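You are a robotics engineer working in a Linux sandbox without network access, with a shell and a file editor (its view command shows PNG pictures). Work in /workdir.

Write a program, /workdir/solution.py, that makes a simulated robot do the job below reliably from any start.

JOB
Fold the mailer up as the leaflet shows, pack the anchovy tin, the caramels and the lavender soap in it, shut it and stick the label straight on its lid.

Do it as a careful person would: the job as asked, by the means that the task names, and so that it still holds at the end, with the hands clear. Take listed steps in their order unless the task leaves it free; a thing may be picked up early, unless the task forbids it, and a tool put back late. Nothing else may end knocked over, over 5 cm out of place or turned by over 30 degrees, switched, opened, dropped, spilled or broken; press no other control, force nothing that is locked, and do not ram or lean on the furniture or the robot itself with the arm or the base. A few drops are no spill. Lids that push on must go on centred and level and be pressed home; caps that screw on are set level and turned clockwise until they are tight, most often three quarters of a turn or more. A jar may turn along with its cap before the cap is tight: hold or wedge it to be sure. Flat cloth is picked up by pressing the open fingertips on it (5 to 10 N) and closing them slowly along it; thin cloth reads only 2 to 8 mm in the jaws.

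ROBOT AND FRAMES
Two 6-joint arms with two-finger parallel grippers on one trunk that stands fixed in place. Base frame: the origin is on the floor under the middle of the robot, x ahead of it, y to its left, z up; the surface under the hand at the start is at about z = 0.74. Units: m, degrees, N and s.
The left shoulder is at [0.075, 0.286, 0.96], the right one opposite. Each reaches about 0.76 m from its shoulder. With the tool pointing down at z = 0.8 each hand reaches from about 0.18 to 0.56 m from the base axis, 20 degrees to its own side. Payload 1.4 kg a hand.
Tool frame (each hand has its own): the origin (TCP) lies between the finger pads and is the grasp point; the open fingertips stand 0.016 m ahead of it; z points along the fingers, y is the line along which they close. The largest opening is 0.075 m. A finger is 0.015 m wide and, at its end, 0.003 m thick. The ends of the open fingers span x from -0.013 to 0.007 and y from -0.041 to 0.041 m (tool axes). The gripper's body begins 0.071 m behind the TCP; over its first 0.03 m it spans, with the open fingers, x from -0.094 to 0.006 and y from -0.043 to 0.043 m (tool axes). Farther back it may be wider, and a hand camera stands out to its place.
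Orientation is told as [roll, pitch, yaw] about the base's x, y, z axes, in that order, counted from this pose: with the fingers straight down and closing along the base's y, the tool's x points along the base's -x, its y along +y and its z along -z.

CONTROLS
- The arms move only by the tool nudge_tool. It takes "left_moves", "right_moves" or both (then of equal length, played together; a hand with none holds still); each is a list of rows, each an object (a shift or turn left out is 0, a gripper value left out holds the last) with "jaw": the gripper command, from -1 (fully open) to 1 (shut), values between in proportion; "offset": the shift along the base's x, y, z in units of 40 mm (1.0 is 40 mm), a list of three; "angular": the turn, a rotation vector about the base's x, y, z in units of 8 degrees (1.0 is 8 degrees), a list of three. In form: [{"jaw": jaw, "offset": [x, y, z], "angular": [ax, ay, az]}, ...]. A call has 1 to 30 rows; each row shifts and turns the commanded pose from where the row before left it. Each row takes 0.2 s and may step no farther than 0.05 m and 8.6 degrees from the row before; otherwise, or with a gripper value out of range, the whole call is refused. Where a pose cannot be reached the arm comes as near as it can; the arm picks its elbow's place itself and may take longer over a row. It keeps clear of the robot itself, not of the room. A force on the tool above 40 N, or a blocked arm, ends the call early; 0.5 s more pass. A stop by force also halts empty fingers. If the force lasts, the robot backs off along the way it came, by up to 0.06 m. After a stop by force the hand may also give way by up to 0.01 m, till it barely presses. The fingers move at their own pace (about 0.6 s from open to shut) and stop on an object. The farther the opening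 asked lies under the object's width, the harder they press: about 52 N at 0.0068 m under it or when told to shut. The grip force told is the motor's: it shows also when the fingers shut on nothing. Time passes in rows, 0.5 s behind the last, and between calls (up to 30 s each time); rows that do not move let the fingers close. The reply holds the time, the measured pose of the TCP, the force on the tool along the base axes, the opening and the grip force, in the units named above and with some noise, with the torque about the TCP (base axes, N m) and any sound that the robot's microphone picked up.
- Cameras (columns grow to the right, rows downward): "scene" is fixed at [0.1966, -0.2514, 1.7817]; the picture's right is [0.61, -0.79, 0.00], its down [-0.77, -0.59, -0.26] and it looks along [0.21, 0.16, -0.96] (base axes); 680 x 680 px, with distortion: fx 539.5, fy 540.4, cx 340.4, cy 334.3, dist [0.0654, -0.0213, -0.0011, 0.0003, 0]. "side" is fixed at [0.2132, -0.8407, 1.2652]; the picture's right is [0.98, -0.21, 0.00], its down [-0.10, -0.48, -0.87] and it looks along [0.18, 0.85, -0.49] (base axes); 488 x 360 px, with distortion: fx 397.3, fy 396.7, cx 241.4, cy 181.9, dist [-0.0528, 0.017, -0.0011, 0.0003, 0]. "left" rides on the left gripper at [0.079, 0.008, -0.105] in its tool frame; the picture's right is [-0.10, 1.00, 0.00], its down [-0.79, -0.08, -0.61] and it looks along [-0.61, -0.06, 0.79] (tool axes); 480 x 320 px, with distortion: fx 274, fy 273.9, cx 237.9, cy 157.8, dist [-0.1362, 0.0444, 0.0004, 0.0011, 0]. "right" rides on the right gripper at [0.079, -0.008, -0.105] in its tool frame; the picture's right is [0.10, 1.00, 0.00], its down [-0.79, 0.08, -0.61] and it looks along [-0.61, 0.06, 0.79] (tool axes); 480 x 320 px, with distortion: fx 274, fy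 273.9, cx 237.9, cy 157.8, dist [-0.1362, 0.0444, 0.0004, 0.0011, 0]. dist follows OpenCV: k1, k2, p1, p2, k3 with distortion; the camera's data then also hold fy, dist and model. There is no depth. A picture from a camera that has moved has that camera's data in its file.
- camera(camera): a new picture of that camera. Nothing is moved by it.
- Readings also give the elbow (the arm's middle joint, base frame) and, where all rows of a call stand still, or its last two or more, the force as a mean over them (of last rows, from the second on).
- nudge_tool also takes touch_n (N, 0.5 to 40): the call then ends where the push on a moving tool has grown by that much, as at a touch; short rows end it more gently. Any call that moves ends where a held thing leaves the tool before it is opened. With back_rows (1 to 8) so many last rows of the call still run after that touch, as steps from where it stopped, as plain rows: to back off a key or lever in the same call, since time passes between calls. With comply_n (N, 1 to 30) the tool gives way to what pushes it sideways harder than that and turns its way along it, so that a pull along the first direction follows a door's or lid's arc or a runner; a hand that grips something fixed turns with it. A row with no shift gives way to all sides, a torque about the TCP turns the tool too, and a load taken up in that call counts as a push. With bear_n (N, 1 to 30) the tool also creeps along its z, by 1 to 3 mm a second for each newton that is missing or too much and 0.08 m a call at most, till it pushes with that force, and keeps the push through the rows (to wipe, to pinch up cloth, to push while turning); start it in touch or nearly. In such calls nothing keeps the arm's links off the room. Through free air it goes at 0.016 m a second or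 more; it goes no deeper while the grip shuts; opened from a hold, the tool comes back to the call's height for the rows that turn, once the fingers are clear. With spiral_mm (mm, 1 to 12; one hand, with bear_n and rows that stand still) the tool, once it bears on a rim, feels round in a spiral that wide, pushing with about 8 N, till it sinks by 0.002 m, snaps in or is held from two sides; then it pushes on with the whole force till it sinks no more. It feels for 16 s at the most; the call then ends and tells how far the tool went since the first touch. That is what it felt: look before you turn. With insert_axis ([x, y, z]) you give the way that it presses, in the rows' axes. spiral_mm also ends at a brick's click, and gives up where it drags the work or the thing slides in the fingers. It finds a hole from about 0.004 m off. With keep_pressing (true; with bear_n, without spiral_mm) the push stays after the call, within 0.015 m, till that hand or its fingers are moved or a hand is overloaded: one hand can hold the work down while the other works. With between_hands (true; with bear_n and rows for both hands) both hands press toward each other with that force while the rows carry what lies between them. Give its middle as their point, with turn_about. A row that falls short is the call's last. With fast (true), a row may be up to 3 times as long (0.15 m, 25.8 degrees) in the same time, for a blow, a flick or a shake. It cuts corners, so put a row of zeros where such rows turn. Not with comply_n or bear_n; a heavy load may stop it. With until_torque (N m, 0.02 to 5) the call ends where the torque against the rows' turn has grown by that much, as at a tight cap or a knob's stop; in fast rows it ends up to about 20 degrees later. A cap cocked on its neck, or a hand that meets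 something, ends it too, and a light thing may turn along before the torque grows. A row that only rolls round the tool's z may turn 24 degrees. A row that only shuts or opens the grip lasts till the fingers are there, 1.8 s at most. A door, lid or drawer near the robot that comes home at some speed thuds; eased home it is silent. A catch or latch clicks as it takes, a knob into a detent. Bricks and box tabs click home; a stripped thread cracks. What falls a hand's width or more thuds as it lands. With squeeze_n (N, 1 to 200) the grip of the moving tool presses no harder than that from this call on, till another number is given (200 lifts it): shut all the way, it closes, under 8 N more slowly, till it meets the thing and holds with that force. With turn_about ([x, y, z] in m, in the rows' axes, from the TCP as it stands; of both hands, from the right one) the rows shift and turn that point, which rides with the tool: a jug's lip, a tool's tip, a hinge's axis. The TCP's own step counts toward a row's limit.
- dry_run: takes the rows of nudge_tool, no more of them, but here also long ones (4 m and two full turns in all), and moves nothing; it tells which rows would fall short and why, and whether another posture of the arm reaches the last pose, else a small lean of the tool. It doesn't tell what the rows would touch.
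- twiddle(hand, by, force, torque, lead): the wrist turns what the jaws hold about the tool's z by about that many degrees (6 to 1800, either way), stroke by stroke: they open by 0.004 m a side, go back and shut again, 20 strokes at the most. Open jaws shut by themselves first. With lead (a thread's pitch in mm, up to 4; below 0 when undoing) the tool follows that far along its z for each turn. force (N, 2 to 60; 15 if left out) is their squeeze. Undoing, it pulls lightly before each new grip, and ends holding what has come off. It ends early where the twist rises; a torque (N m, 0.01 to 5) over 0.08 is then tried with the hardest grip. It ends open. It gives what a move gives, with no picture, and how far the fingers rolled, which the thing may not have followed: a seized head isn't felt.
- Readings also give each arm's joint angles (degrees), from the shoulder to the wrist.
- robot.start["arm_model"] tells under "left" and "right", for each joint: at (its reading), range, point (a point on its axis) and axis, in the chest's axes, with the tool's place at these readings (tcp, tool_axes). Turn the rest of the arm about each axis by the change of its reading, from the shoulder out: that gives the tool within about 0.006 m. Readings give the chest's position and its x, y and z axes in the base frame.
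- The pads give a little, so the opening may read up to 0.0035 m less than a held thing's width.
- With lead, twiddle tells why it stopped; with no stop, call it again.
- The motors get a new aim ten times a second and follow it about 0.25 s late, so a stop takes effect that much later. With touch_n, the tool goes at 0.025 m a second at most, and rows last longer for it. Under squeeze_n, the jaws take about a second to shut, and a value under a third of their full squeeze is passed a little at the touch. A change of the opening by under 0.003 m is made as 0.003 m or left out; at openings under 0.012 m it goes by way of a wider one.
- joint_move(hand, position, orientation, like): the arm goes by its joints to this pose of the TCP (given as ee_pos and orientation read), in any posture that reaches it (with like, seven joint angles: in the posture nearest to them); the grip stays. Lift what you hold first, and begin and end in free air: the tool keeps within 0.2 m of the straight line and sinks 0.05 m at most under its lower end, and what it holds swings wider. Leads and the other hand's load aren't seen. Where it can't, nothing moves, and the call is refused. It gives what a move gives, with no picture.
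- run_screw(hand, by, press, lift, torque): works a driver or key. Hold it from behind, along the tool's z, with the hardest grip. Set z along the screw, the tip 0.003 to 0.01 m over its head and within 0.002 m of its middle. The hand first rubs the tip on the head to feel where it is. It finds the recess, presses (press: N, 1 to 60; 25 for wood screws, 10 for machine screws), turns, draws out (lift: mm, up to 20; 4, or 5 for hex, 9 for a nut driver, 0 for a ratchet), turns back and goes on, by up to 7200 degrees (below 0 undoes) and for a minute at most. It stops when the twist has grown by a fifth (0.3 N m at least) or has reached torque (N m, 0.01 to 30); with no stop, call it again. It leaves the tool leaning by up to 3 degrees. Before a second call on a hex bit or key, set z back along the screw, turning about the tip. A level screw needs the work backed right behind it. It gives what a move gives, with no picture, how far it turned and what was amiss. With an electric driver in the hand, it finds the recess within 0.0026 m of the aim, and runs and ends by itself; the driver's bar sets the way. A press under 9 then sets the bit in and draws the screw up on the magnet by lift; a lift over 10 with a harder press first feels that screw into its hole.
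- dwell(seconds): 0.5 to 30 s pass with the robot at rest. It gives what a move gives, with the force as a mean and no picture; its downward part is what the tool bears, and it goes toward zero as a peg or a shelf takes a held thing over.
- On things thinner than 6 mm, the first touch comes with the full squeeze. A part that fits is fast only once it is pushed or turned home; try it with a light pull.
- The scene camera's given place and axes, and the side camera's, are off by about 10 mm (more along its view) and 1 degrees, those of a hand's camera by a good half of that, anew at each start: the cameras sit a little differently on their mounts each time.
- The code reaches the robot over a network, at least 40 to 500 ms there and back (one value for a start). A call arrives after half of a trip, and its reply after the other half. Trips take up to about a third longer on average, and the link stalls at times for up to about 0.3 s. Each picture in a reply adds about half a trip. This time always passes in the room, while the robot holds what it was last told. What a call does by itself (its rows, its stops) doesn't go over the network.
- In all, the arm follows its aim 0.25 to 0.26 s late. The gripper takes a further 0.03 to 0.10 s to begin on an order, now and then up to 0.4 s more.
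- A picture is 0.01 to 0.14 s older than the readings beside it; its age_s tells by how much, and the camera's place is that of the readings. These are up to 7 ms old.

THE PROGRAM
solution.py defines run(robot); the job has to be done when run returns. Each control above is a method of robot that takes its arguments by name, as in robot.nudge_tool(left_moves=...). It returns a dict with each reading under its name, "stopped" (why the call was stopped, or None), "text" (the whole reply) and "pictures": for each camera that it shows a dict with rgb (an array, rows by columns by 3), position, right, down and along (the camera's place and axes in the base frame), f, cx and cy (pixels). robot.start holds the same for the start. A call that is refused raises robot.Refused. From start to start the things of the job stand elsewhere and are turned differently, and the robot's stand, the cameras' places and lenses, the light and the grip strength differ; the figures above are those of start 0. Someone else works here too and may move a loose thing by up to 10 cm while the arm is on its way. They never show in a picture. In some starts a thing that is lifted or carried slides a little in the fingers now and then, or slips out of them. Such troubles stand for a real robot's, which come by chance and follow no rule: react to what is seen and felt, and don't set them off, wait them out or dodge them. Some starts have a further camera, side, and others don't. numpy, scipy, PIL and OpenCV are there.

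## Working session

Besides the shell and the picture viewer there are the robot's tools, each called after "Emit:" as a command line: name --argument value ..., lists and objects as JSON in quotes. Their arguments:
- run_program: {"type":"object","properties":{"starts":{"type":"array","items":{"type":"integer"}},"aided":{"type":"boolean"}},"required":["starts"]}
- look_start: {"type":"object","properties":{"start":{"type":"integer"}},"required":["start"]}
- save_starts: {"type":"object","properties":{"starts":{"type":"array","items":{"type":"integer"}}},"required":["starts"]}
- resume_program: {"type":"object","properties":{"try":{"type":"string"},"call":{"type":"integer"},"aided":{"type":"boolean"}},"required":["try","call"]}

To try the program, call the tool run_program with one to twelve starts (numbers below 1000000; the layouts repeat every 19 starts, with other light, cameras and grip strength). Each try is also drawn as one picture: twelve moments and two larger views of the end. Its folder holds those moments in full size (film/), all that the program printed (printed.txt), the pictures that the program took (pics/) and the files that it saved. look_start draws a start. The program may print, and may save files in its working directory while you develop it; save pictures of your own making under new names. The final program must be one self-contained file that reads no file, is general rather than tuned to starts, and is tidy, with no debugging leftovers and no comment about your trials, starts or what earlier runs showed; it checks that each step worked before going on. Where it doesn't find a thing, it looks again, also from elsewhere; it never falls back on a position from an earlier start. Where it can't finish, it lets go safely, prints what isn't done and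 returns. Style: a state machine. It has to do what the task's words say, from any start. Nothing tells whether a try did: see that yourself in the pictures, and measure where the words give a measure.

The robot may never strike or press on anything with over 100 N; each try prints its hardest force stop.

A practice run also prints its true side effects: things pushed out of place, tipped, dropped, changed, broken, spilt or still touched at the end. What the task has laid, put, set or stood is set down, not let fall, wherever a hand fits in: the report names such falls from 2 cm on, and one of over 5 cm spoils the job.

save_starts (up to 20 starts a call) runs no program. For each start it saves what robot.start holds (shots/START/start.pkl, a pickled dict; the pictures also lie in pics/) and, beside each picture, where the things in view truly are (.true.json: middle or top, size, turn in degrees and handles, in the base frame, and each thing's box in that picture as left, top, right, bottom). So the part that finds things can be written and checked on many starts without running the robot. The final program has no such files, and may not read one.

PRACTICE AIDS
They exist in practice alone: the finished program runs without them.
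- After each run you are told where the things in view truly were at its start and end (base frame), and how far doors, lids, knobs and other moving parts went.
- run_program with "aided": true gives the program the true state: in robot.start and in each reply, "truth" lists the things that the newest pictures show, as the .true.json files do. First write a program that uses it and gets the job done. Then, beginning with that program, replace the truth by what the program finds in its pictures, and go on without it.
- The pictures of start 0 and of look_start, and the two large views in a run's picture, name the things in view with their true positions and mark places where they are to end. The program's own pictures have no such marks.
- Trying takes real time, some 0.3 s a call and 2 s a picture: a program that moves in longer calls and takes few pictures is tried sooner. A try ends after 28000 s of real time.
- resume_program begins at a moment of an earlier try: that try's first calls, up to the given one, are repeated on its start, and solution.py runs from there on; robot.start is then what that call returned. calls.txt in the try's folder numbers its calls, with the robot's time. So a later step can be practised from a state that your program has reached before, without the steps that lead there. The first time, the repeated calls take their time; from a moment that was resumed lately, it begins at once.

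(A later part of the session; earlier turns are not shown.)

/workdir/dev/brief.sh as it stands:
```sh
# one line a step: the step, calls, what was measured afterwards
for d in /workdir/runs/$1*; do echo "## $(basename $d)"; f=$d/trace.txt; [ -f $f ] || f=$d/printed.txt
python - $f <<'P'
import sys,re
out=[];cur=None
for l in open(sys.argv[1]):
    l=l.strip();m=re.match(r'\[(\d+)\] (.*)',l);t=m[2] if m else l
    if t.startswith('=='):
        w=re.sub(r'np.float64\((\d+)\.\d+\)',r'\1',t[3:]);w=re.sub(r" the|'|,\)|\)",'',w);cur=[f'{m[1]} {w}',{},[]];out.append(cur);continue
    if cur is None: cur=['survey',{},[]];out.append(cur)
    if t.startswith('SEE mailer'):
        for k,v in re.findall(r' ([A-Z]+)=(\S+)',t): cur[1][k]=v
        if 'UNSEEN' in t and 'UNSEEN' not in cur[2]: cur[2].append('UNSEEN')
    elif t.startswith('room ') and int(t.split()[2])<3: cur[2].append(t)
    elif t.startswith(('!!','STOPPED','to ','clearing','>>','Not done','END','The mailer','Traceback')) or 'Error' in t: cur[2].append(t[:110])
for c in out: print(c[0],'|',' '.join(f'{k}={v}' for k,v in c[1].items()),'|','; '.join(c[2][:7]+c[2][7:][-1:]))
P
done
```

Emit:
run_program --starts '[5,0,2,1,3,4,8,9]' --aided true

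```text
start 5: the program ran to its end; ended at 1148 s after 729 calls; force stops 0; side effects: none; picture: runs/076_start5/film.png
truly, at the start (base frame, m): mailer middle [0.387, -0.059, 0.741], turned -102.0 degrees; anchovy tin middle [0.393, 0.273, 0.749], turned -74.0 degrees; mailer inside top [0.391, -0.06, 0.743], turned -102.0 degrees; caramels middle [0.613, 0.199, 0.749], turned 107.0 degrees; lavender soap middle [0.326, -0.37, 0.749], turned 77.0 degrees; label middle [0.448, -0.416, 0.815], turned -95.0 degrees; mailer left front ear middle [0.326, 0.078, 0.741], turned to -0.0 degrees (shut 90.0, open 0.0); mailer front wall middle [0.299, -0.04, 0.741], turned to 0.0 degrees (shut 90.0, open 0.0); mailer left outer wall middle [0.415, 0.068, 0.741], turned to -0.0 degrees (shut 90.0, open 0.0); mailer right front ear middle [0.274, -0.159, 0.741], turned to -0.0 degrees (shut 90.0, open 0.0); mailer left wall top middle [0.422, 0.102, 0.741], turned to 0.0 degrees (shut 90.0, open 0.0); mailer right outer wall middle [0.359, -0.186, 0.741], turned to -0.0 degrees (shut 90.0, open 0.0); mailer right wall top middle [0.352, -0.22, 0.741], turned to 0.0 degrees (shut 90.0, open 0.0); mailer left inner wall middle [0.429, 0.135, 0.741], turned to 0.0 degrees (shut 90.0, open 0.0); mailer right inner wall middle [0.345, -0.254, 0.741], turned to 0.0 degrees (shut 90.0, open 0.0); mailer right back ear middle [0.448, -0.197, 0.741], turned to 0.0 degrees (shut 90.0, open 0.0)
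truly, at the end (base frame, m): mailer middle [0.398, -0.012, 0.741], turned -92.0 degrees; anchovy tin middle [0.345, 0.439, 0.749], turned -74.0 degrees; mailer inside top [0.402, -0.012, 0.743], turned -92.0 degrees; caramels middle [0.613, 0.199, 0.749], turned 107.0 degrees; lavender soap middle [0.326, -0.37, 0.749], turned 77.0 degrees; label middle [0.448, -0.416, 0.815], turned -95.0 degrees; mailer right wall top middle [0.393, -0.149, 0.795], turned to 31.4 degrees (shut 90.0, open 0.0); mailer right inner wall middle [0.394, -0.121, 0.809], turned to 76.5 degrees (shut 90.0, open 0.0); mailer left inner wall middle [0.407, 0.187, 0.743], turned to 0.2 degrees (shut 90.0, open 0.0); mailer right lid wing middle [0.464, -0.125, 0.862], turned to 0.0 degrees (shut 90.0, open 0.0); mailer left wall top middle [0.406, 0.153, 0.742], turned to 0.4 degrees (shut 90.0, open 0.0); mailer left lid wing middle [0.473, 0.095, 0.862], turned to 2.0 degrees (shut 90.0, open 0.0); mailer right outer wall middle [0.393, -0.13, 0.766], turned to 51.9 degrees (shut 90.0, open 0.0); mailer left front ear middle [0.368, 0.088, 0.773], turned to 82.0 degrees (shut 90.0, open 0.0); mailer right front ear middle [0.359, -0.108, 0.773], turned to 83.8 degrees (shut 90.0, open 0.0); mailer left outer wall middle [0.404, 0.118, 0.742], turned to 0.8 degrees (shut 90.0, open 0.0)
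truly, parts that move: mailer left front ear turns from 90 (shut) to 0 (open) degrees: -0 at the start, -22.2 to 138.4 on the way, 82 at the end; mailer front wall turns from 90 (shut) to 0 (open) degrees: 0 at the start, 0 to 144.4 on the way, 86 at the end; mailer left outer wall turns from 90 (shut) to 0 (open) degrees: -0 at the start, -0 to 2.7 on the way, 0.8 at the end; mailer right front ear turns from 90 (shut) to 0 (open) degrees: -0 at the start, -22.2 to 140.1 on the way, 83.8 at the end; mailer left wall top turns from 90 (shut) to 0 (open) degrees: 0 at the start, -0.2 to 0.4 on the way, 0.4 at the end; mailer right outer wall turns from 90 (shut) to 0 (open) degrees: -0 at the start, -0.1 to 90.5 on the way, 51.9 at the end; mailer right wall top turns from 90 (shut) to 0 (open) degrees: 0 at the start, -0.2 to 64.9 on the way, 31.4 at the end; mailer left inner wall turns from 90 (shut) to 0 (open) degrees: 0 at the start, 0 to 0.2 on the way, 0.2 at the end

start 0: the program ran to its end; ended at 1293 s after 930 calls; force stops 0; side effects: gp caramels is still touched; picture: runs/076_start0/film.png
truly, at the start (base frame, m): mailer middle [0.416, -0.055, 0.741], turned -89.0 degrees; anchovy tin middle [0.647, 0.217, 0.749], turned 6.0 degrees; mailer inside top [0.42, -0.055, 0.743], turned -89.0 degrees; caramels middle [0.363, 0.35, 0.749], turned -70.0 degrees; lavender soap middle [0.34, -0.371, 0.749], turned -23.0 degrees; label middle [0.469, -0.357, 0.815], turned -68.0 degrees; mailer right front ear middle [0.329, -0.178, 0.741], turned to -0.0 degrees (shut 90.0, open 0.0); mailer right outer wall middle [0.418, -0.185, 0.741], turned to -0.0 degrees (shut 90.0, open 0.0); mailer right wall top middle [0.419, -0.22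, 0.741], turned to 0.0 degrees (shut 90.0, open 0.0); mailer right inner wall middle [0.42, -0.254, 0.741], turned to 0.0 degrees (shut 90.0, open 0.0); mailer front wall middle [0.326, -0.057, 0.741], turned to 0.0 degrees (shut 90.0, open 0.0); mailer right back ear middle [0.507, -0.174, 0.741], turned to 0.0 degrees (shut 90.0, open 0.0); mailer left front ear middle [0.324, 0.064, 0.741], turned to -0.0 degrees (shut 90.0, open 0.0); label feeder middle [0.503, -0.344, 0.777], turned -68.0 degrees; mailer back wall middle [0.507, -0.053, 0.741], turned to -0.0 degrees (shut 90.0, open 0.0); mailer left outer wall middle [0.413, 0.075, 0.741], turned to -0.0 degrees (shut 90.0, open 0.0)
truly, at the end (base frame, m): mailer middle [0.42, 0.05, 0.741], turned -92.0 degrees; anchovy tin middle [0.422, 0.104, 0.752], turned -2.0 degrees; mailer inside top [0.424, 0.05, 0.743], turned -92.0 degrees; caramels middle [0.351, 0.302, 0.9], turned -29.0 degrees; lavender soap middle [0.34, -0.371, 0.749], turned -23.0 degrees; label middle [0.469, -0.357, 0.815], turned -68.0 degrees; mailer right wall top middle [0.416, -0.087, 0.794], turned to 46.6 degrees (shut 90.0, open 0.0); mailer right inner wall middle [0.417, -0.057, 0.807], turned to 65.0 degrees (shut 90.0, open 0.0); mailer right lid wing middle [0.48, -0.062, 0.863], turned to 4.2 degrees (shut 90.0, open 0.0); mailer left wall top middle [0.423, 0.145, 0.805], turned to 80.1 degrees (shut 90.0, open 0.0); mailer left lid wing middle [0.488, 0.158, 0.862], turned to 0.0 degrees (shut 90.0, open 0.0); mailer right outer wall middle [0.416, -0.068, 0.766], turned to 51.6 degrees (shut 90.0, open 0.0); mailer left front ear middle [0.389, 0.146, 0.773], turned to 89.5 degrees (shut 90.0, open 0.0); mailer right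 front ear middle [0.383, -0.046, 0.773], turned to 85.0 degrees (shut 90.0, open 0.0); mailer left outer wall middle [0.423, 0.148, 0.773], turned to 89.6 degrees (shut 90.0, open 0.0); mailer left inner wall middle [0.423, 0.141, 0.775], turned to 99.2 degrees (shut 90.0, open 0.0)
truly, parts that move: mailer right front ear turns from 90 (shut) to 0 (open) degrees: -0 at the start, -14.6 to 143.7 on the way, 85 at the end; mailer right outer wall turns from 90 (shut) to 0 (open) degrees: -0 at the start, -0.2 to 90.5 on the way, 51.6 at the end; mailer right wall top turns from 90 (shut) to 0 (open) degrees: 0 at the start, -2.1 to 92.5 on the way, 46.6 at the end; mailer right inner wall turns from 90 (shut) to 0 (open) degrees: 0 at the start, 0 to 110.8 on the way, 65 at the end; mailer front wall turns from 90 (shut) to 0 (open) degrees: 0 at the start, 0 to 141.9 on the way, 87.3 at the end; mailer right back ear turns from 90 (shut) to 0 (open) degrees: 0 at the start, -17.8 to 143.1 on the way, 84.7 at the end; mailer left front ear turns from 90 (shut) to 0 (open) degrees: -0 at the start, -14.6 to 145.4 on the way, 89.5 at the end; mailer back wall turns from 90 (shut) to 0 (open) degrees: -0 at the start, -0 to 99.8 on the way, 87.3 at the end

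start 2: the program ran to its end; ended at 1286 s after 879 calls; force stops 0; side effects: none; picture: runs/076_start2/film.png
truly, at the start (base frame, m): mailer middle [0.342, 0.137, 0.741], turned -54.0 degrees; anchovy tin middle [0.638, 0.305, 0.749], turned -92.0 degrees; mailer inside top [0.345, 0.139, 0.743], turned -54.0 degrees; caramels middle [0.456, 0.469, 0.749], turned -97.0 degrees; lavender soap middle [0.386, -0.253, 0.749], turned -18.0 degrees; label middle [0.552, -0.222, 0.815], turned -113.0 degrees; mailer left back ear middle [0.343, 0.287, 0.741], turned to 0.0 degrees (shut 90.0, open 0.0); mailer right front ear middle [0.341, -0.013, 0.741], turned to -0.0 degrees (shut 90.0, open 0.0); mailer left outer wall middle [0.266, 0.242, 0.741], turned to -0.0 degrees (shut 90.0, open 0.0); mailer back wall middle [0.415, 0.19, 0.741], turned to -0.0 degrees (shut 90.0, open 0.0); mailer left wall top middle [0.245, 0.271, 0.741], turned to 0.0 degrees (shut 90.0, open 0.0); mailer left inner wall middle [0.225, 0.298, 0.741], turned to 0.0 degrees (shut 90.0, open 0.0); mailer left front ear middle [0.199, 0.183, 0.741], turned to -0.0 degrees (shut 90.0, open 0.0); mailer right wall top middle [0.438, 0.003, 0.741], turned to 0.0 degrees (shut 90.0, open 0.0); mailer left lid wing middle [0.423, 0.332, 0.741], turned to 0.0 degrees (shut 90.0, open 0.0); mailer right outer wall middle [0.418, 0.032, 0.741], turned to -0.0 degrees (shut 90.0, open 0.0)
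truly, at the end (base frame, m): mailer middle [0.383, -0.01, 0.741], turned -96.0 degrees; anchovy tin middle [0.553, 0.572, 0.749], turned -92.0 degrees; mailer inside top [0.387, -0.011, 0.743], turned -96.0 degrees; caramels middle [0.456, 0.469, 0.749], turned -97.0 degrees; lavender soap middle [0.367, -0.462, 0.749], turned -18.0 degrees; label middle [0.552, -0.222, 0.815], turned -113.0 degrees; mailer right wall top middle [0.369, -0.147, 0.795], turned to 31.8 degrees (shut 90.0, open 0.0); mailer right inner wall middle [0.372, -0.119, 0.809], turned to 75.9 degrees (shut 90.0, open 0.0); mailer right lid wing middle [0.441, -0.127, 0.862], turned to 0.0 degrees (shut 90.0, open 0.0); mailer left inner wall middle [0.404, 0.188, 0.743], turned to 0.2 degrees (shut 90.0, open 0.0); mailer right outer wall middle [0.371, -0.128, 0.766], turned to 51.8 degrees (shut 90.0, open 0.0); mailer left wall top middle [0.4, 0.154, 0.742], turned to 0.3 degrees (shut 90.0, open 0.0); mailer left front ear middle [0.359, 0.09, 0.773], turned to 84.0 degrees (shut 90.0, open 0.0); mailer right front ear middle [0.338, -0.104, 0.773], turned to 84.2 degrees (shut 90.0, open 0.0); mailer left lid wing middle [0.463, 0.092, 0.862], turned to 1.3 degrees (shut 90.0, open 0.0); mailer left outer wall middle [0.397, 0.119, 0.742], turned to 0.8 degrees (shut 90.0, open 0.0)
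truly, parts that move: mailer left back ear turns from 90 (shut) to 0 (open) degrees: 0 at the start, -18.6 to 138 on the way, 81.6 at the end; mailer right front ear turns from 90 (shut) to 0 (open) degrees: -0 at the start, -24.2 to 139.2 on the way, 84.2 at the end; mailer left outer wall turns from 90 (shut) to 0 (open) degrees: -0 at the start, -0 to 2.3 on the way, 0.8 at the end; mailer back wall turns from 90 (shut) to 0 (open) degrees: -0 at the start, -0 to 101 on the way, 85.1 at the end; mailer left wall top turns from 90 (shut) to 0 (open) degrees: 0 at the start, -0.2 to 0.4 on the way, 0.3 at the end; mailer left inner wall turns from 90 (shut) to 0 (open) degrees: 0 at the start, 0 to 0.2 on the way, 0.2 at the end; mailer left front ear turns from 90 (shut) to 0 (open) degrees: -0 at the start, -24.2 to 141.9 on the way, 84 at the end; mailer right wall top turns from 90 (shut) to 0 (open) degrees: 0 at the start, 0 to 65.3 on the way, 31.8 at the end

start 1: the program ran to its end; ended at 346 s after 180 calls; force stops 0; side effects: none; picture: runs/076_start1/film.png
truly, at the start (base frame, m): mailer middle [0.272, 0.178, 0.741], turned -104.0 degrees; anchovy tin middle [0.459, 0.404, 0.749], turned -3.0 degrees; mailer inside top [0.275, 0.177, 0.743], turned -104.0 degrees; caramels middle [0.498, 0.548, 0.749], turned -111.0 degrees; lavender soap middle [0.343, -0.112, 0.749], turned -152.0 degrees; label middle [0.464, -0.121, 0.815], turned -120.0 degrees; mailer right wall top middle [0.232, 0.018, 0.741], turned to 0.0 degrees (shut 90.0, open 0.0); mailer right outer wall middle [0.24, 0.052, 0.741], turned to -0.0 degrees (shut 90.0, open 0.0); mailer right inner wall middle [0.223, -0.015, 0.741], turned to 0.0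 degrees (shut 90.0, open 0.0); mailer right back ear middle [0.329, 0.039, 0.741], turned to 0.0 degrees (shut 90.0, open 0.0); mailer right front ear middle [0.156, 0.082, 0.741], turned to -0.0 degrees (shut 90.0, open 0.0); mailer right lid wing middle [0.42, 0.028, 0.741], turned to 0.0 degrees (shut 90.0, open 0.0); mailer back wall middle [0.36, 0.156, 0.741], turned to -0.0 degrees (shut 90.0, open 0.0); mailer left wall top middle [0.311, 0.338, 0.741], turned to 0.0 degrees (shut 90.0, open 0.0); mailer left inner wall middle [0.32, 0.371, 0.741], turned to 0.0 degrees (shut 90.0, open 0.0); mailer left outer wall middle [0.303, 0.304, 0.741], turned to -0.0 degrees (shut 90.0, open 0.0)
truly, at the end (base frame, m): mailer middle [0.35, 0.181, 0.742], turned -84.0 degrees; anchovy tin middle [0.459, 0.404, 0.749], turned -3.0 degrees; mailer inside top [0.354, 0.182, 0.743], turned -84.0 degrees; caramels middle [0.498, 0.548, 0.749], turned -111.0 degrees; lavender soap middle [0.343, -0.112, 0.749], turned -152.0 degrees; label middle [0.464, -0.121, 0.815], turned -120.0 degrees; mailer left inner wall middle [0.329, 0.379, 0.742], turned to -0.0 degrees (shut 90.0, open 0.0); mailer left wall top middle [0.332, 0.345, 0.742], turned to -0.0 degrees (shut 90.0, open 0.0); mailer right inner wall middle [0.371, -0.017, 0.742], turned to -0.0 degrees (shut 90.0, open 0.0); mailer right wall top middle [0.367, 0.017, 0.742], turned to 0.1 degrees (shut 90.0, open 0.0); mailer left outer wall middle [0.336, 0.311, 0.742], turned to 0.0 degrees (shut 90.0, open 0.0); mailer right front ear middle [0.274, 0.052, 0.742], turned to 0.0 degrees (shut 90.0, open 0.0); mailer right outer wall middle [0.363, 0.052, 0.742], turned to 0.0 degrees (shut 90.0, open 0.0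); mailer left front ear middle [0.248, 0.293, 0.742], turned to 0.0 degrees (shut 90.0, open 0.0); mailer left back ear middle [0.426, 0.311, 0.742], turned to 0.0 degrees (shut 90.0, open 0.0); label feeder middle [0.496, -0.139, 0.777], turned -120.0 degrees
truly, parts that move: mailer right wall top turns from 90 (shut) to 0 (open) degrees: 0 at the start, 0 to 0.1 on the way, 0.1 at the end; mailer right outer wall turns from 90 (shut) to 0 (open) degrees: -0 at the start, -0 to -0 on the way, 0 at the end; mailer right inner wall turns from 90 (shut) to 0 (open) degrees: 0 at the start, 0 to 0 on the way, -0 at the end; mailer right back ear turns from 90 (shut) to 0 (open) degrees: 0 at the start, 0 to 0 on the way, 0 at the end; mailer right front ear turns from 90 (shut) to 0 (open) degrees: -0 at the start, -0 to -0 on the way, 0 at the end; mailer right lid wing turns from 90 (shut) to 0 (open) degrees: 0 at the start, 0 to 0 on the way, 0 at the end; mailer back wall turns from 90 (shut) to 0 (open) degrees: -0 at the start, -0 to -0 on the way, -0 at the end; mailer left wall top turns from 90 (shut) to 0 (open) degrees: 0 at the start, 0 to 0 on the way, -0 at the end

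start 3: the program ran to its end; ended at 585 s after 335 calls; force stops 0; side effects: none; picture: runs/076_start3/film.png
truly, at the start (base frame, m): mailer middle [0.393, -0.038, 0.741], turned 59.0 degrees; anchovy tin middle [0.454, 0.213, 0.749], turned 57.0 degrees; mailer inside top [0.389, -0.035, 0.743], turned 59.0 degrees; caramels middle [0.236, 0.249, 0.749], turned 161.0 degrees; lavender soap middle [0.434, -0.362, 0.749], turned -96.0 degrees; label middle [0.518, -0.377, 0.815], turned -102.0 degrees; mailer lid middle [0.239, 0.055, 0.741], turned to -0.0 degrees (shut 90.0, open 0.0); mailer right lid wing middle [0.295, 0.15, 0.741], turned to 0.0 degrees (shut 90.0, open 0.0); mailer left outer wall middle [0.326, -0.149, 0.741], turned to -0.0 degrees (shut 90.0, open 0.0); mailer left wall top middle [0.308, -0.179, 0.741], turned to 0.0 degrees (shut 90.0, open 0.0); mailer left inner wall middle [0.29, -0.208, 0.741], turned to 0.0 degrees (shut 90.0, open 0.0); mailer left back ear middle [0.254, -0.096, 0.741], turned to 0.0 degrees (shut 90.0, open 0.0); mailer tuck flap middle [0.166, 0.099, 0.741], turned to -0.0 degrees (shut 90.0, open 0.0); mailer back wall middle [0.315, 0.009, 0.741], turned to -0.0 degrees (shut 90.0, open 0.0); mailer right back ear middle [0.379, 0.112, 0.741], turned to 0.0 degrees (shut 90.0, open 0.0); mailer left front ear middle [0.407, -0.187, 0.741], turned to -0.0 degrees (shut 90.0, open 0.0)
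truly, at the end (base frame, m): mailer middle [0.387, 0.116, 0.742], turned -47.0 degrees; anchovy tin middle [0.405, 0.559, 0.749], turned 57.0 degrees; mailer inside top [0.39, 0.119, 0.743], turned -47.0 degrees; caramels middle [0.551, 0.549, 0.749], turned 163.0 degrees; lavender soap middle [0.434, -0.362, 0.749], turned -96.0 degrees; label middle [0.518, -0.377, 0.815], turned -102.0 degrees; mailer left back ear middle [0.369, 0.265, 0.742], turned to 0.1 degrees (shut 90.0, open 0.0); mailer left inner wall middle [0.25, 0.261, 0.742], turned to -0.0 degrees (shut 90.0, open 0.0); mailer left lid wing middle [0.442, 0.32, 0.742], turned to 0.1 degrees (shut 90.0, open 0.0); mailer left wall top middle [0.274, 0.236, 0.742], turned to -0.0 degrees (shut 90.0, open 0.0); mailer right front ear middle [0.405, -0.033, 0.742], turned to 0.0 degrees (shut 90.0, open 0.0); mailer left outer wall middle [0.298, 0.211, 0.742], turned to 0.3 degrees (shut 90.0, open 0.0); mailer front wall middle [0.321, 0.054, 0.742], turned to 0.1 degrees (shut 90.0, open 0.0); mailer right outer wall middle [0.476, 0.022, 0.742], turned to 0.3 degrees (shut 90.0, open 0.0); mailer right wall top middle [0.5, -0.004, 0.742], turned to -0.0 degrees (shut 90.0, open 0.0); mailer back wall middle [0.453, 0.178, 0.741], turned to -0.0 degrees (shut 90.0, open 0.0)
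truly, parts that move: mailer lid turns from 90 (shut) to 0 (open) degrees: -0 at the start, -0 to -0 on the way, 0 at the end; mailer right lid wing turns from 90 (shut) to 0 (open) degrees: 0 at the start, 0 to 0 on the way, 0 at the end; mailer left outer wall turns from 90 (shut) to 0 (open) degrees: -0 at the start, -0 to 0.4 on the way, 0.3 at the end; mailer left wall top turns from 90 (shut) to 0 (open) degrees: 0 at the start, 0 to 0 on the way, -0 at the end; mailer left inner wall turns from 90 (shut) to 0 (open) degrees: 0 at the start, 0 to 0 on the way, -0 at the end; mailer left back ear turns from 90 (shut) to 0 (open) degrees: 0 at the start, 0 to 0.1 on the way, 0.1 at the end; mailer tuck flap turns from 90 (shut) to 0 (open) degrees: -0 at the start, -0 to -0 on the way, -0 at the end; mailer back wall turns from 90 (shut) to 0 (open) degrees: -0 at the start, -0 to 2.5 on the way, -0 at the end

start 4: the program ran to its end; ended at 216 s after 105 calls; force stops 0; side effects: none; picture: runs/076_start4/film.png
truly, at the start (base frame, m): mailer middle [0.262, 0.04, 0.741], turned -99.0 degrees; anchovy tin middle [0.199, 0.458, 0.749], turned -31.0 degrees; mailer inside top [0.266, 0.039, 0.743], turned -99.0 degrees; caramels middle [0.388, 0.367, 0.749], turned 9.0 degrees; lavender soap middle [0.271, -0.293, 0.749], turned 42.0 degrees; label middle [0.389, -0.264, 0.815], turned -83.0 degrees; mailer right outer wall middle [0.241, -0.088, 0.741], turned to -0.0 degrees (shut 90.0, open 0.0); mailer right back ear middle [0.33, -0.094, 0.741], turned to 0.0 degrees (shut 90.0, open 0.0); mailer right wall top middle [0.235, -0.123, 0.741], turned to 0.0 degrees (shut 90.0, open 0.0); mailer back wall middle [0.352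, 0.025, 0.741], turned to -0.0 degrees (shut 90.0, open 0.0); mailer right inner wall middle [0.23, -0.157, 0.741], turned to 0.0 degrees (shut 90.0, open 0.0); mailer right front ear middle [0.154, -0.065, 0.741], turned to -0.0 degrees (shut 90.0, open 0.0); mailer front wall middle [0.173, 0.055, 0.741], turned to 0.0 degrees (shut 90.0, open 0.0); mailer left outer wall middle [0.283, 0.168, 0.741], turned to -0.0 degrees (shut 90.0, open 0.0); mailer left wall top middle [0.289, 0.202, 0.741], turned to 0.0 degrees (shut 90.0, open 0.0); mailer right lid wing middle [0.422, -0.098, 0.741], turned to 0.0 degrees (shut 90.0, open 0.0)
truly, at the end (base frame, m): mailer middle [0.262, 0.04, 0.741], turned -99.0 degrees; anchovy tin middle [0.254, 0.631, 0.749], turned -31.0 degrees; mailer inside top [0.266, 0.039, 0.743], turned -99.0 degrees; caramels middle [0.388, 0.367, 0.749], turned 9.0 degrees; lavender soap middle [0.271, -0.293, 0.749], turned 42.0 degrees; label middle [0.389, -0.264, 0.815], turned -83.0 degrees; mailer right inner wall middle [0.23, -0.157, 0.741], turned to 0.0 degrees (shut 90.0, open 0.0); mailer right wall top middle [0.235, -0.123, 0.741], turned to 0.0 degrees (shut 90.0, open 0.0); label feeder middle [0.426, -0.26, 0.777], turned -83.0 degrees; mailer right back ear middle [0.33, -0.094, 0.741], turned to 0.0 degrees (shut 90.0, open 0.0); mailer right outer wall middle [0.241, -0.088, 0.741], turned to -0.0 degrees (shut 90.0, open 0.0); mailer right lid wing middle [0.422, -0.098, 0.741], turned to 0.0 degrees (shut 90.0, open 0.0); mailer right front ear middle [0.154, -0.065, 0.741], turned to -0.0 degrees (shut 90.0, open 0.0); mailer back wall middle [0.352, 0.025, 0.741], turned to -0.0 degrees (shut 90.0, open 0.0);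 mailer lid middle [0.439, 0.011, 0.741], turned to -0.0 degrees (shut 90.0, open 0.0); mailer front wall middle [0.173, 0.055, 0.741], turned to 0.0 degrees (shut 90.0, open 0.0)
truly, parts that move: mailer right outer wall turns from 90 (shut) to 0 (open) degrees: -0 at the start, -0 to -0 on the way, -0 at the end; mailer right back ear turns from 90 (shut) to 0 (open) degrees: 0 at the start, 0 to 0 on the way, 0 at the end; mailer right wall top turns from 90 (shut) to 0 (open) degrees: 0 at the start, 0 to 0 on the way, 0 at the end; mailer back wall turns from 90 (shut) to 0 (open) degrees: -0 at the start, -0 to -0 on the way, -0 at the end; mailer right inner wall turns from 90 (shut) to 0 (open) degrees: 0 at the start, 0 to 0 on the way, 0 at the end; mailer right front ear turns from 90 (shut) to 0 (open) degrees: -0 at the start, -0 to -0 on the way, -0 at the end; mailer front wall turns from 90 (shut) to 0 (open) degrees: 0 at the start, 0 to 0 on the way, 0 at the end; mailer left outer wall turns from 90 (shut) to 0 (open) degrees: -0 at the start, -0 to -0 on the way, -0 at the end

start 8: the program ran to its end; ended at 929 s after 663 calls; force stops 1, the hardest at 40 N; side effects: none; picture: runs/076_start8/film.png
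truly, at the start (base frame, m): mailer middle [0.411, 0.067, 0.741], turned -118.0 degrees; anchovy tin middle [0.375, 0.447, 0.749], turned -127.0 degrees; mailer inside top [0.414, 0.065, 0.743], turned -118.0 degrees; caramels middle [0.614, 0.415, 0.749], turned 38.0 degrees; lavender soap middle [0.337, -0.286, 0.749], turned 137.0 degrees; label middle [0.565, -0.229, 0.815], turned -103.0 degrees; mailer left front ear middle [0.389, 0.215, 0.741], turned to -0.0 degrees (shut 90.0, open 0.0); mailer right front ear middle [0.275, 0.001, 0.741], turned to -0.0 degrees (shut 90.0, open 0.0); mailer right wall top middle [0.334, -0.079, 0.741], turned to 0.0 degrees (shut 90.0, open 0.0); mailer right outer wall middle [0.35, -0.048, 0.741], turned to -0.0 degrees (shut 90.0, open 0.0); mailer right inner wall middle [0.318, -0.109, 0.741], turned to 0.0 degrees (shut 90.0, open 0.0); mailer left wall top middle [0.488, 0.212, 0.741], turned to 0.0 degrees (shut 90.0, open 0.0); mailer left outer wall middle [0.472, 0.182, 0.741], turned to -0.0 degrees (shut 90.0, open 0.0); mailer left inner wall middle [0.504, 0.243, 0.741], turned to 0.0 degrees (shut 90.0, open 0.0); mailer front wall middle [0.331, 0.109, 0.741], turned to 0.0 degrees (shut 90.0, open 0.0); mailer right back ear middle [0.433, -0.082, 0.741], turned to 0.0 degrees (shut 90.0, open 0.0)
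truly, at the end (base frame, m): mailer middle [0.372, 0.004, 0.742], turned -100.0 degrees; anchovy tin middle [0.375, 0.447, 0.749], turned -127.0 degrees; mailer inside top [0.376, 0.003, 0.743], turned -100.0 degrees; caramels middle [0.614, 0.415, 0.749], turned 38.0 degrees; lavender soap middle [0.337, -0.286, 0.749], turned 137.0 degrees; label middle [0.565, -0.229, 0.815], turned -103.0 degrees; mailer right inner wall middle [0.336, -0.192, 0.742], turned to -0.0 degrees (shut 90.0, open 0.0); mailer right lid wing middle [0.441, -0.121, 0.859], turned to 0.1 degrees (shut 90.0, open 0.0); mailer right wall top middle [0.342, -0.158, 0.742], turned to 0.4 degrees (shut 90.0, open 0.0); mailer left inner wall middle [0.408, 0.2, 0.742], turned to 0.2 degrees (shut 90.0, open 0.0); mailer left front ear middle [0.352, 0.107, 0.776], turned to 84.0 degrees (shut 90.0, open 0.0); mailer right front ear middle [0.317, -0.086, 0.776], turned to 82.9 degrees (shut 90.0, open 0.0); mailer left wall top middle [0.402, 0.166, 0.742], turned to 0.4 degrees (shut 90.0, open 0.0); mailer right outer wall middle [0.349, -0.124, 0.741], turned to -0.0 degrees (shut 90.0, open 0.0); mailer right back ear middle [0.395, -0.101, 0.777], turned to 82.0 degrees (shut 90.0, open 0.0); mailer left outer wall middle [0.396, 0.132, 0.741], turned to -0.0 degrees (shut 90.0, open 0.0)
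truly, parts that move: mailer left front ear turns from 90 (shut) to 0 (open) degrees: -0 at the start, -22.5 to 142.4 on the way, 84 at the end; mailer right front ear turns from 90 (shut) to 0 (open) degrees: -0 at the start, -22.5 to 140.4 on the way, 82.9 at the end; mailer right wall top turns from 90 (shut) to 0 (open) degrees: 0 at the start, 0 to 0.4 on the way, 0.4 at the end; mailer right outer wall turns from 90 (shut) to 0 (open) degrees: -0 at the start, -0 to 2.6 on the way, -0 at the end; mailer right inner wall turns from 90 (shut) to 0 (open) degrees: 0 at the start, 0 to 0 on the way, -0 at the end; mailer left wall top turns from 90 (shut) to 0 (open) degrees: 0 at the start, -0.2 to 0.4 on the way, 0.4 at the end; mailer left outer wall turns from 90 (shut) to 0 (open) degrees: -0 at the start, -0 to 2.5 on the way, -0 at the end; mailer left inner wall turns from 90 (shut) to 0 (open) degrees: 0 at the start, 0 to 0.2 on the way, 0.2 at the end

start 9: the program ran to its end; ended at 1575 s after 1133 calls; force stops 1, the hardest at 40 N; side effects: none; picture: runs/076_start9/film.png
truly, at the start (base frame, m): mailer middle [0.382, 0.047, 0.741], turned -116.0 degrees; anchovy tin middle [0.397, 0.31, 0.749], turned 29.0 degrees; mailer inside top [0.385, 0.045, 0.743], turned -116.0 degrees; caramels middle [0.633, 0.18, 0.749], turned 17.0 degrees; lavender soap middle [0.362, -0.424, 0.749], turned 20.0 degrees; label middle [0.63, -0.281, 0.815], turned -65.0 degrees; mailer front wall middle [0.301, 0.086, 0.741], turned to 0.0 degrees (shut 90.0, open 0.0); mailer right front ear middle [0.249, -0.023, 0.741], turned to -0.0 degrees (shut 90.0, open 0.0); mailer left front ear middle [0.354, 0.195, 0.741], turned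 to -0.0 degrees (shut 90.0, open 0.0); mailer right outer wall middle [0.325, -0.07, 0.741], turned to -0.0 degrees (shut 90.0, open 0.0); mailer left outer wall middle [0.438, 0.164, 0.741], turned to -0.0 degrees (shut 90.0, open 0.0); mailer right wall top middle [0.31, -0.101, 0.741], turned to 0.0 degrees (shut 90.0, open 0.0); mailer left wall top middle [0.454, 0.195, 0.741], turned to 0.0 degrees (shut 90.0, open 0.0); mailer back wall middle [0.463, 0.008, 0.741], turned to -0.0 degrees (shut 90.0, open 0.0); mailer right inner wall middle [0.295, -0.132, 0.741], turned to 0.0 degrees (shut 90.0, open 0.0); mailer left inner wall middle [0.468, 0.226, 0.741], turned to 0.0 degrees (shut 90.0, open 0.0)
truly, at the end (base frame, m): label middle [0.63, -0.281, 0.815], turned -65.0 degrees; mailer right wall top middle [0.41, -0.09, 0.804], turned to 92.6 degrees (shut 90.0, open 0.0); mailer left wall top middle [0.419, 0.1, 0.804], turned to 92.5 degrees (shut 90.0, open 0.0); mailer right outer wall middle [0.41, -0.093, 0.773], turned to 89.6 degrees (shut 90.0, open 0.0); mailer right inner wall middle [0.41, -0.086, 0.773], turned to 86.7 degrees (shut 90.0, open 0.0); mailer left outer wall middle [0.419, 0.103, 0.773], turned to 89.6 degrees (shut 90.0, open 0.0); mailer right lid wing middle [0.411, -0.081, 0.779], turned to 91.5 degrees (shut 90.0, open 0.0); mailer left inner wall middle [0.419, 0.096, 0.773], turned to 86.8 degrees (shut 90.0, open 0.0); mailer left lid wing middle [0.419, 0.09, 0.779], turned to 94.9 degrees (shut 90.0, open 0.0); mailer front wall middle [0.355, 0.008, 0.773], turned to 89.6 degrees (shut 90.0, open 0.0); mailer lid middle [0.415, 0.005, 0.802], turned to 91.5 degrees (shut 90.0, open 0.0); mailer tuck flap middle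 [0.358, 0.008, 0.772], turned to 88.1 degrees (shut 90.0, open 0.0); mailer back wall middle [0.473, 0.002, 0.773], turned to 90.8 degrees (shut 90.0, open 0.0); label feeder middle [0.664, -0.266, 0.777], turned -65.0 degrees
truly, parts that move: mailer front wall turns from 90 (shut) to 0 (open) degrees: 0 at the start, 0 to 145.6 on the way, 89.6 at the end; mailer right front ear turns from 90 (shut) to 0 (open) degrees: -0 at the start, -25.5 to 140.2 on the way, 89.5 at the end; mailer left front ear turns from 90 (shut) to 0 (open) degrees: -0 at the start, -25.5 to 143.2 on the way, 89.5 at the end; mailer right outer wall turns from 90 (shut) to 0 (open) degrees: -0 at the start, -0 to 90.4 on the way, 89.6 at the end; mailer left outer wall turns from 90 (shut) to 0 (open) degrees: -0 at the start, -0.4 to 90.4 on the way, 89.6 at the end; mailer right wall top turns from 90 (shut) to 0 (open) degrees: 0 at the start, 0 to 99.5 on the way, 92.6 at the end; mailer left wall top turns from 90 (shut) to 0 (open) degrees: 0 at the start, -0.6 to 99.2 on the way, 92.5 at the end; mailer back wall turns from 90 (shut) to 0 (open) degrees: -0 at the start, -0 to 99.8 on the way, 90.8 at the end
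```

```bash
cd /workdir/dev; awk 'NR%3==0' /tmp/mon.txt | head -12 | tr '\n' ';'; echo; tail -qn1 /workdir/runs/076_*/trace.txt | tr '\n' ';'; echo; bash brief.sh 076_start9 | cut -c1-260; bash brief.sh 076_start0 | cut -c1-330 | tail -12
```

```text
09:54 1317 4.91 17;10:00 1184 0.42 15;10:06 958 0.16 11;10:12 929 0.27 11;10:18 841 0.17 9;10:24 836 0.09 9;10:30 474 0.23 4;10:36 447 0.00 3;10:42 288 0.00 1;
cpu 114s mem 240MB;cpu 90s mem 211MB;cpu 99s mem 248MB;cpu 85s mem 261MB;cpu 90s mem 279MB;cpu 75s mem 241MB;cpu 109s mem 202MB;cpu 113s mem 213MB;
## 076_start9
survey |  | to [400.   0.] -16 in 4
103 crease front and back walls (left |  | STOPPED stopped in row 4 (left hand): the arm was blocked (hand on something outside); the commanded pose is n; !! stopped in row 4 (left hand): the arm was blocked (hand on something outside); the commanded pose is n
141 crease front and back walls (left | B=33(32) F=41(41) | 
219 raise back wall (right, 105 | B=53(52) RW=19(8) | 
256 stand back wall up (right, 150 | RW=10(8) B=85(87) L=4 RBE=0(-12) | 
298 stand front wall up (right, 152 | LBE=0(-12) LW=2(0) F=87(86) LFE=0(-11) RFE=0(-11) RBE=0(-12) | 
340 fold right front ear in (right, front, 142 | LFE=0(-11) LBE=0(-12) RFE=86(83) F=80(80) RBE=0(-12) | 
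382 fold left front ear in (left, front, 142 | LFE=88(85) RBE=0(-12) | 
425 fold right back ear in (right, back, 142 | LFE=89(85) LBE=0(-12) B=78(79) RBE=86(83) L=1 LW=0 RFE=87(83) | to [380.   0.] 0 in 4
492 fold left back ear in (left, back, 142 | RFE=87(83) LBE=-14(-12) RBE=84(83) L=-1(1) LFE=86(85) | STOPPED stopped in row 3 (left hand): the force on the tool passed its limit at 40 N (the readings are from af; !! stopped in row 3 (left hand): the force on t
539 fold left back ear in (left, back, 142 | RFE=85(83) LBE=86 | 
582 raise right side (right | RT=14(5) RI=13(21) RO=41(41) RW=8(8) | 
635 roll right side in (right, 3, 1 | RI=74(87) F=91(91) B=89(89) RT=74(92) LFE=87(96) LBE=87(91) RBE=84(90) RO=90(90) RFE=85(90) | >> heard: click, click
691 raise left side (left | LBE=86(84) RBE=83(90) RT=74(92) RI=74(87) LT=12(1) LI=12(24) LO=43(42) | 
743 roll left side in (left, 3, 1 | LI=70(87) RBE=84(90) RT=74(93) RI=74(87) LT=68(92) RO=92(90) LO=90(90) LBE=84(90) | STOPPED stopped in row 3 (left hand): the held thing left the tool; the commanded pose is now the measured one; >> heard: click, click
799 pack anchovy tin (anchovy tin | LT=67(92) LI=69(87) RO=90 RT=74(93) RI=74(87) | room l -10
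836 pack caramels (caramels | LT=66(92) RBE=85(90) RT=74(93) RI=74(87) LI=69(87) | room l -7
892 pack lavender soap (lavender soap | LT=66(92) LI=69(87) RT=74(93) RI=74(87) | 
931 fold right wing in (right, 155 | LT=66(93) LI=69(87) RO=93 RT=74(93) RI=74(87) RBE=85(90) L=-3 LBE=84(90) RW=94(92) | 
972 fold left wing in (left, 155 | LT=66(93) LI=69(87) RO=91(90) RT=74(93) RI=74(87) LBE=85(90) LW=96(95) RBE=85(90) | 
1016 crease tuck flap (105 | LT=66(93) LI=69(87) RT=73(93) B=91(89) L=0 T=55(54) RI=74(87) | 
1051 shut lid (110 | LT=65(92) LI=69(87) RT=73(93) L=85(92) T=87(88) RI=74(87) RFE=83 | 
1078 shut lid (110 | L=85(92) LT=65(92) LI=69(87) RT=73(93) RI=74(87) T=90(88) | 
1104 shut lid (110 | L=85(92) LT=65(92) LI=69(87) RT=73(93) RI=74(87) T=87(88) | END arranging 1133 2758s 10:37 BW=91 FW=90 LBE=90? LFE=90? LIW=87 LLW=95 LOW=90 LWT=92 L=92 RBE=90? RFE=90? RI
430 fold left front ear in (left, front, 142 | RFE=89(85) RBE=0(-6) LFE=90(86) LBE=0(-6) B=81(83) | to [400.  60.] 0 in 2
497 fold right back ear in (right, back, 142 | LBE=0(-6) RFE=87 RBE=86 B=76 L=-0 RW=4(4) | 
539 fold left back ear in (left, back, 142 | LBE=-8 | 
581 fold left back ear in (left, back, 158 | LBE=91 | 
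625 raise right side (right | LBE=93(91) RT=13(1) RI=14(24) RO=41(41) | 
674 roll right side in (right, 3, 1 | RI=70(109) F=80(91) B=87(86) RT=70(69) RO=93(90) | STOPPED stopped in row 4 (right hand): the held thing left the tool; the commanded pose is now the measured on; STOPPED stopped in row 4 (right hand): the held thing left the tool; the commanded pose is now the measured on
729 raise left side (left | F=84(85) RBE=85(90) RO=89(52) RI=70(64) LT=13(4) LI=13(22) LFE=87(86) LBE=91 LO=41(41) RT=70(51) | 
780 roll left side in (left, 12, 1 | LI=70(99) RO=89(52) RT=70(47) RI=70(65) LT=67(80) RFE=86(113) RBE=85(112) F=87(87) B=89 LO=90(90) | 
832 pack anchovy tin (anchovy tin | LT=66(80) LI=69(99) RI=70(65) RO=90(52) RT=70(47) | room l -10
871 pack caramels (caramels | LT=65(80) RO=90(52) RT=70(47) RI=70(65) LI=69(99) RBE=83 | room l -10; !! the left hand has no room at [ 0.4 -0.   0.8] ['working', 'pack', 'put', 'travel', 'route']; UNSEEN
900 pack caramels (caramels | LT=64(80) RO=91(52) RT=70(47) RI=70(65) LI=69(99) | room l -10; !! the left hand has no room at [ 0.4 -0.   0.8] ['working', 'pack', 'put', 'travel', 'route']; UNSEEN
915 pack caramels (caramels | LT=64(80) RO=92(52) RT=70(47) RI=70(65) LI=69(99) | room l -10; !! the left hand has no room at [ 0.4 -0.   0.8] ['working', 'pack', 'put', 'travel', 'route']; UNSEEN; END arranging 930 2286s 10:29 BW=87? FW=87 LBE=90? LFE=90 LIW=99 LOW=90 LWT=80 RBE=85? RFE=85 RIW=65 RLW=4 ROW
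```

```bash
cd /workdir/dev; for s in 1 3 4; do bash brief.sh 076_start$s | cut -c1-900; done; for s in 5 2 8; do bash brief.sh 076_start$s | sed 's/ R[FB]E=[^ ]*//g; s/ L[FB]E=[^ ]*//g' | cut -c1-420 | grep -v "ear in.*| $"; done
```

```text
## 076_start1
survey |  | UNSEEN; to [340. 180.] 8 in 7
112 crease front and back walls (right |  | room r -5; STOPPED stopped in row 13 (right hand): the arm was blocked (arm near the robot's body); the commanded pose is; !! stopped in row 13 (right hand): the arm was blocked (arm near the robot's body); the commanded pose is now 
124 crease front and back walls (right |  | room r -5; >> right hand out of reach, approached as far as the arm can: row 13 (row 13: the arm would meet the robot's b; >> right hand out of reach, approached as far as the arm can: row 1 (row 1: the arm would meet the robot's bod; >> right hand out of reach, approached as far as the arm can: row 1 (row 1: the arm would meet the robot's bod; !! an arm fell short of its path ['reach_edge', 'go', 'go', 'follow', 'send']
152 crease front and back walls (right |  | room r -5; >> right hand out of reach, approached as far as the arm can: row 13 (row 13: the arm would meet the robot's b; >> right hand out of reach, approached as far as the arm can: row 1 (row 1: the arm would meet the robot's bod; >> right hand out of reach, approached as far as the arm can: row 1 (row 1: the arm would meet the robot's bod; !! an arm fell short of its path ['reach_edge', 'go', 'go', 'follow', 'send']; END arranging 180 530s 10:00  | 350 181 742 y6 t0
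## 076_start3
survey |  | to [360. 120.] 32 in 24; clearing anchovy tin; clearing caramels; room l -8; !! the caramels has moved ['arrange', 'clear', 'clear_away', 'drag', 'near_good']; to [360. 120.] 32 in 24; clearing caramels
259 crease front and back walls (right |  | STOPPED stopped in row 4 (right hand): the arm was blocked (hand on something outside); the commanded pose is ; !! stopped in row 4 (right hand): the arm was blocked (hand on something outside); the commanded pose is now t
297 crease front and back walls (right |  | STOPPED stopped in row 4 (right hand): the arm was blocked (hand on something outside); the commanded pose is ; !! stopped in row 4 (right hand): the arm was blocked (hand on something outside); the commanded pose is now t; END arranging 335 856s 10:05  | 387 116 742 y43 t0
## 076_start4
survey | F=1(0) | UNSEEN; to [340. 210.] 32 in 21; clearing anchovy tin; room l 1; !! the left hand can't reach [0.3 0.6 0.8] ['drag', 'let_go', 'go', 'follow', 'plan']; !! the left hand can't reach [0.3 0.6 0.9] ['recovering', 'withdraw', 'go', 'follow', 'plan']; !! the left hand can't reach [0.3 0.6 0.9] ['travel', 'rise', 'go', 'follow', 'plan']; END arranging 105 371s 09:58  | 262 40 741 y-9 t0
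## 076_start5
survey |  | to [380.   0.] 0 in 5; clearing anchovy tin
142 crease front and back walls (right | B=33(33) F=39(39) | 
219 raise back wall (left, 105 | B=53(52) LW=3 | 
256 stand back wall up (left, 150 | B=84 | 
300 stand front wall up (right, 152 | LW=5(2) F=86(85) RW=2(0) | 
509 raise right side (right | RT=15(1) RI=16(28) RO=38(38) | 
560 roll right side in (right, 3, 1 | RI=54(72) F=86(86) B=85 RT=54(35) RO=52(52) | STOPPED stopped in row 4 (right hand): the held thing left the tool; the commanded pose is now the measured on; STOPPED stopped in row 5 (right hand): the held thing left the tool; the commanded pose is now the measured on
616 roll right side in (right, 3, 1 | F=87(92) RT=54(32) RI=54(75) RO=52(52) | STOPPED stopped in row 4 (right hand): the held thing left the tool; the commanded pose is now the measured on; STOPPED stopped in row 5 (right hand): the held thing left the tool; the commanded pose is now the measured on
673 roll right side in (right, 3, 1 | F=87(92) RT=54(31) RI=55(76) RO=52(52) | STOPPED stopped in row 4 (right hand): the held thing left the tool; the commanded pose is now the measured on; STOPPED stopped in row 5 (right hand): the held thing left the tool; the commanded pose is now the measured on; END arranging 729 2002s 10:24 BW=85? FW=86 RIW=76 ROW=52 RWT=31 | 398 -12 741 y-
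## 076_start2
survey |  | to [380.  60.] 0 in 10; clearing anchovy tin
176 crease front and back walls (right | B=33(33) F=42(42) | 
257 raise back wall (left, 105 | B=53(53) LW=3(1) | 
294 stand back wall up (left, 150 | B=84 L=4 | 
338 stand front wall up (right, 152 | F=86(86) | 
424 fold left front ear in (left, front, 142 | RW=2(0) B=80(81) | to [320.   0.] -16 in 8; clearing lavender soap
546 fold right back ear in (right, back, 142 | B=76(75) L=1 RW=-0 | to [360.   0.] 0 in 5
655 raise right side (right | RT=14(6) RI=14(21) RO=39(40) | 
707 roll right side in (right, 3, 1 | RI=54(72) F=86(87) B=84 RT=54(35) RO=53(52) L=-1 | STOPPED stopped in row 4 (right hand): the held thing left the tool; the commanded pose is now the measured on; STOPPED stopped in row 4 (right hand): the held thing left the tool; the commanded pose is now the measured on
763 roll right side in (right, 3, 1 | F=87(87) RT=53(32) RI=52(73) RO=53(52) | STOPPED stopped in row 4 (right hand): the held thing left the tool; the commanded pose is now the measured on; STOPPED stopped in row 2 (right hand): the held thing left the tool; the commanded pose is now the measured on; STOPPED stopped in row 5 (right hand): the held thing left the tool; the commanded pose is now the measured on
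821 roll right side in (right, 3, 1 | F=87(87) RT=54(32) RI=54(76) B=86 RO=53(52) | STOPPED stopped in row 3 (right hand): the held thing left the tool; the commanded pose is now the measured on; STOPPED stopped in row 4 (right hand): the held thing left the tool; the commanded pose is now the measured on; END arranging 879 2244s 10:29 BW=85? FW=87 RIW=76 ROW=52 RWT=32 | 383 -10 741 y-
## 076_start8
survey |  | to [400.  60.] 0 in 6
122 crease front and back walls (left | B=33(33) F=42(42) | to [380.  30.] 0 in 4
246 raise back wall (left, 105 | B=53(52) LW=3 RW=4 | 
285 stand back wall up (left, 150 | LW=5(3) RW=2(0) B=84 L=3 | 
329 stand front wall up (right, 152 |  | STOPPED stopped in row 22 (left hand): the force on the tool passed its limit at 40 N (the readings are from a; !! stopped in row 22 (left hand): the force on the tool passed its limit at 40 N (the readings are from after 
341 stand front wall up (right, 152 | F=85(85) | 
425 fold left front ear in (left, front, 142 | B=79(79) RW=-0 | to [320.   0.] -16 in 6
505 fold right back ear in (right, back, 142 | B=76(75) L=1 | to [380.   0.] 0 in 5
609 fold left back ear in (left, back, 142 | LW=3 | !! the left hand can't reach [0.5 0.2 0.8] ['approach', 'travel', 'go', 'follow', 'plan']
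627 fold left back ear in (left, back, 142 | | !! the left hand can't reach [0.5 0.2 0.8] ['approach', 'travel', 'go', 'follow', 'plan']
645 fold left back ear in (left, back, 142 | | !! the left hand can't reach [0.5 0.2 0.8] ['approach', 'travel', 'go', 'follow', 'plan']; END arranging 663 1497s 10:16 BW=75 FW=81 LLW=3? | 372 4 742 y-10 t0
```

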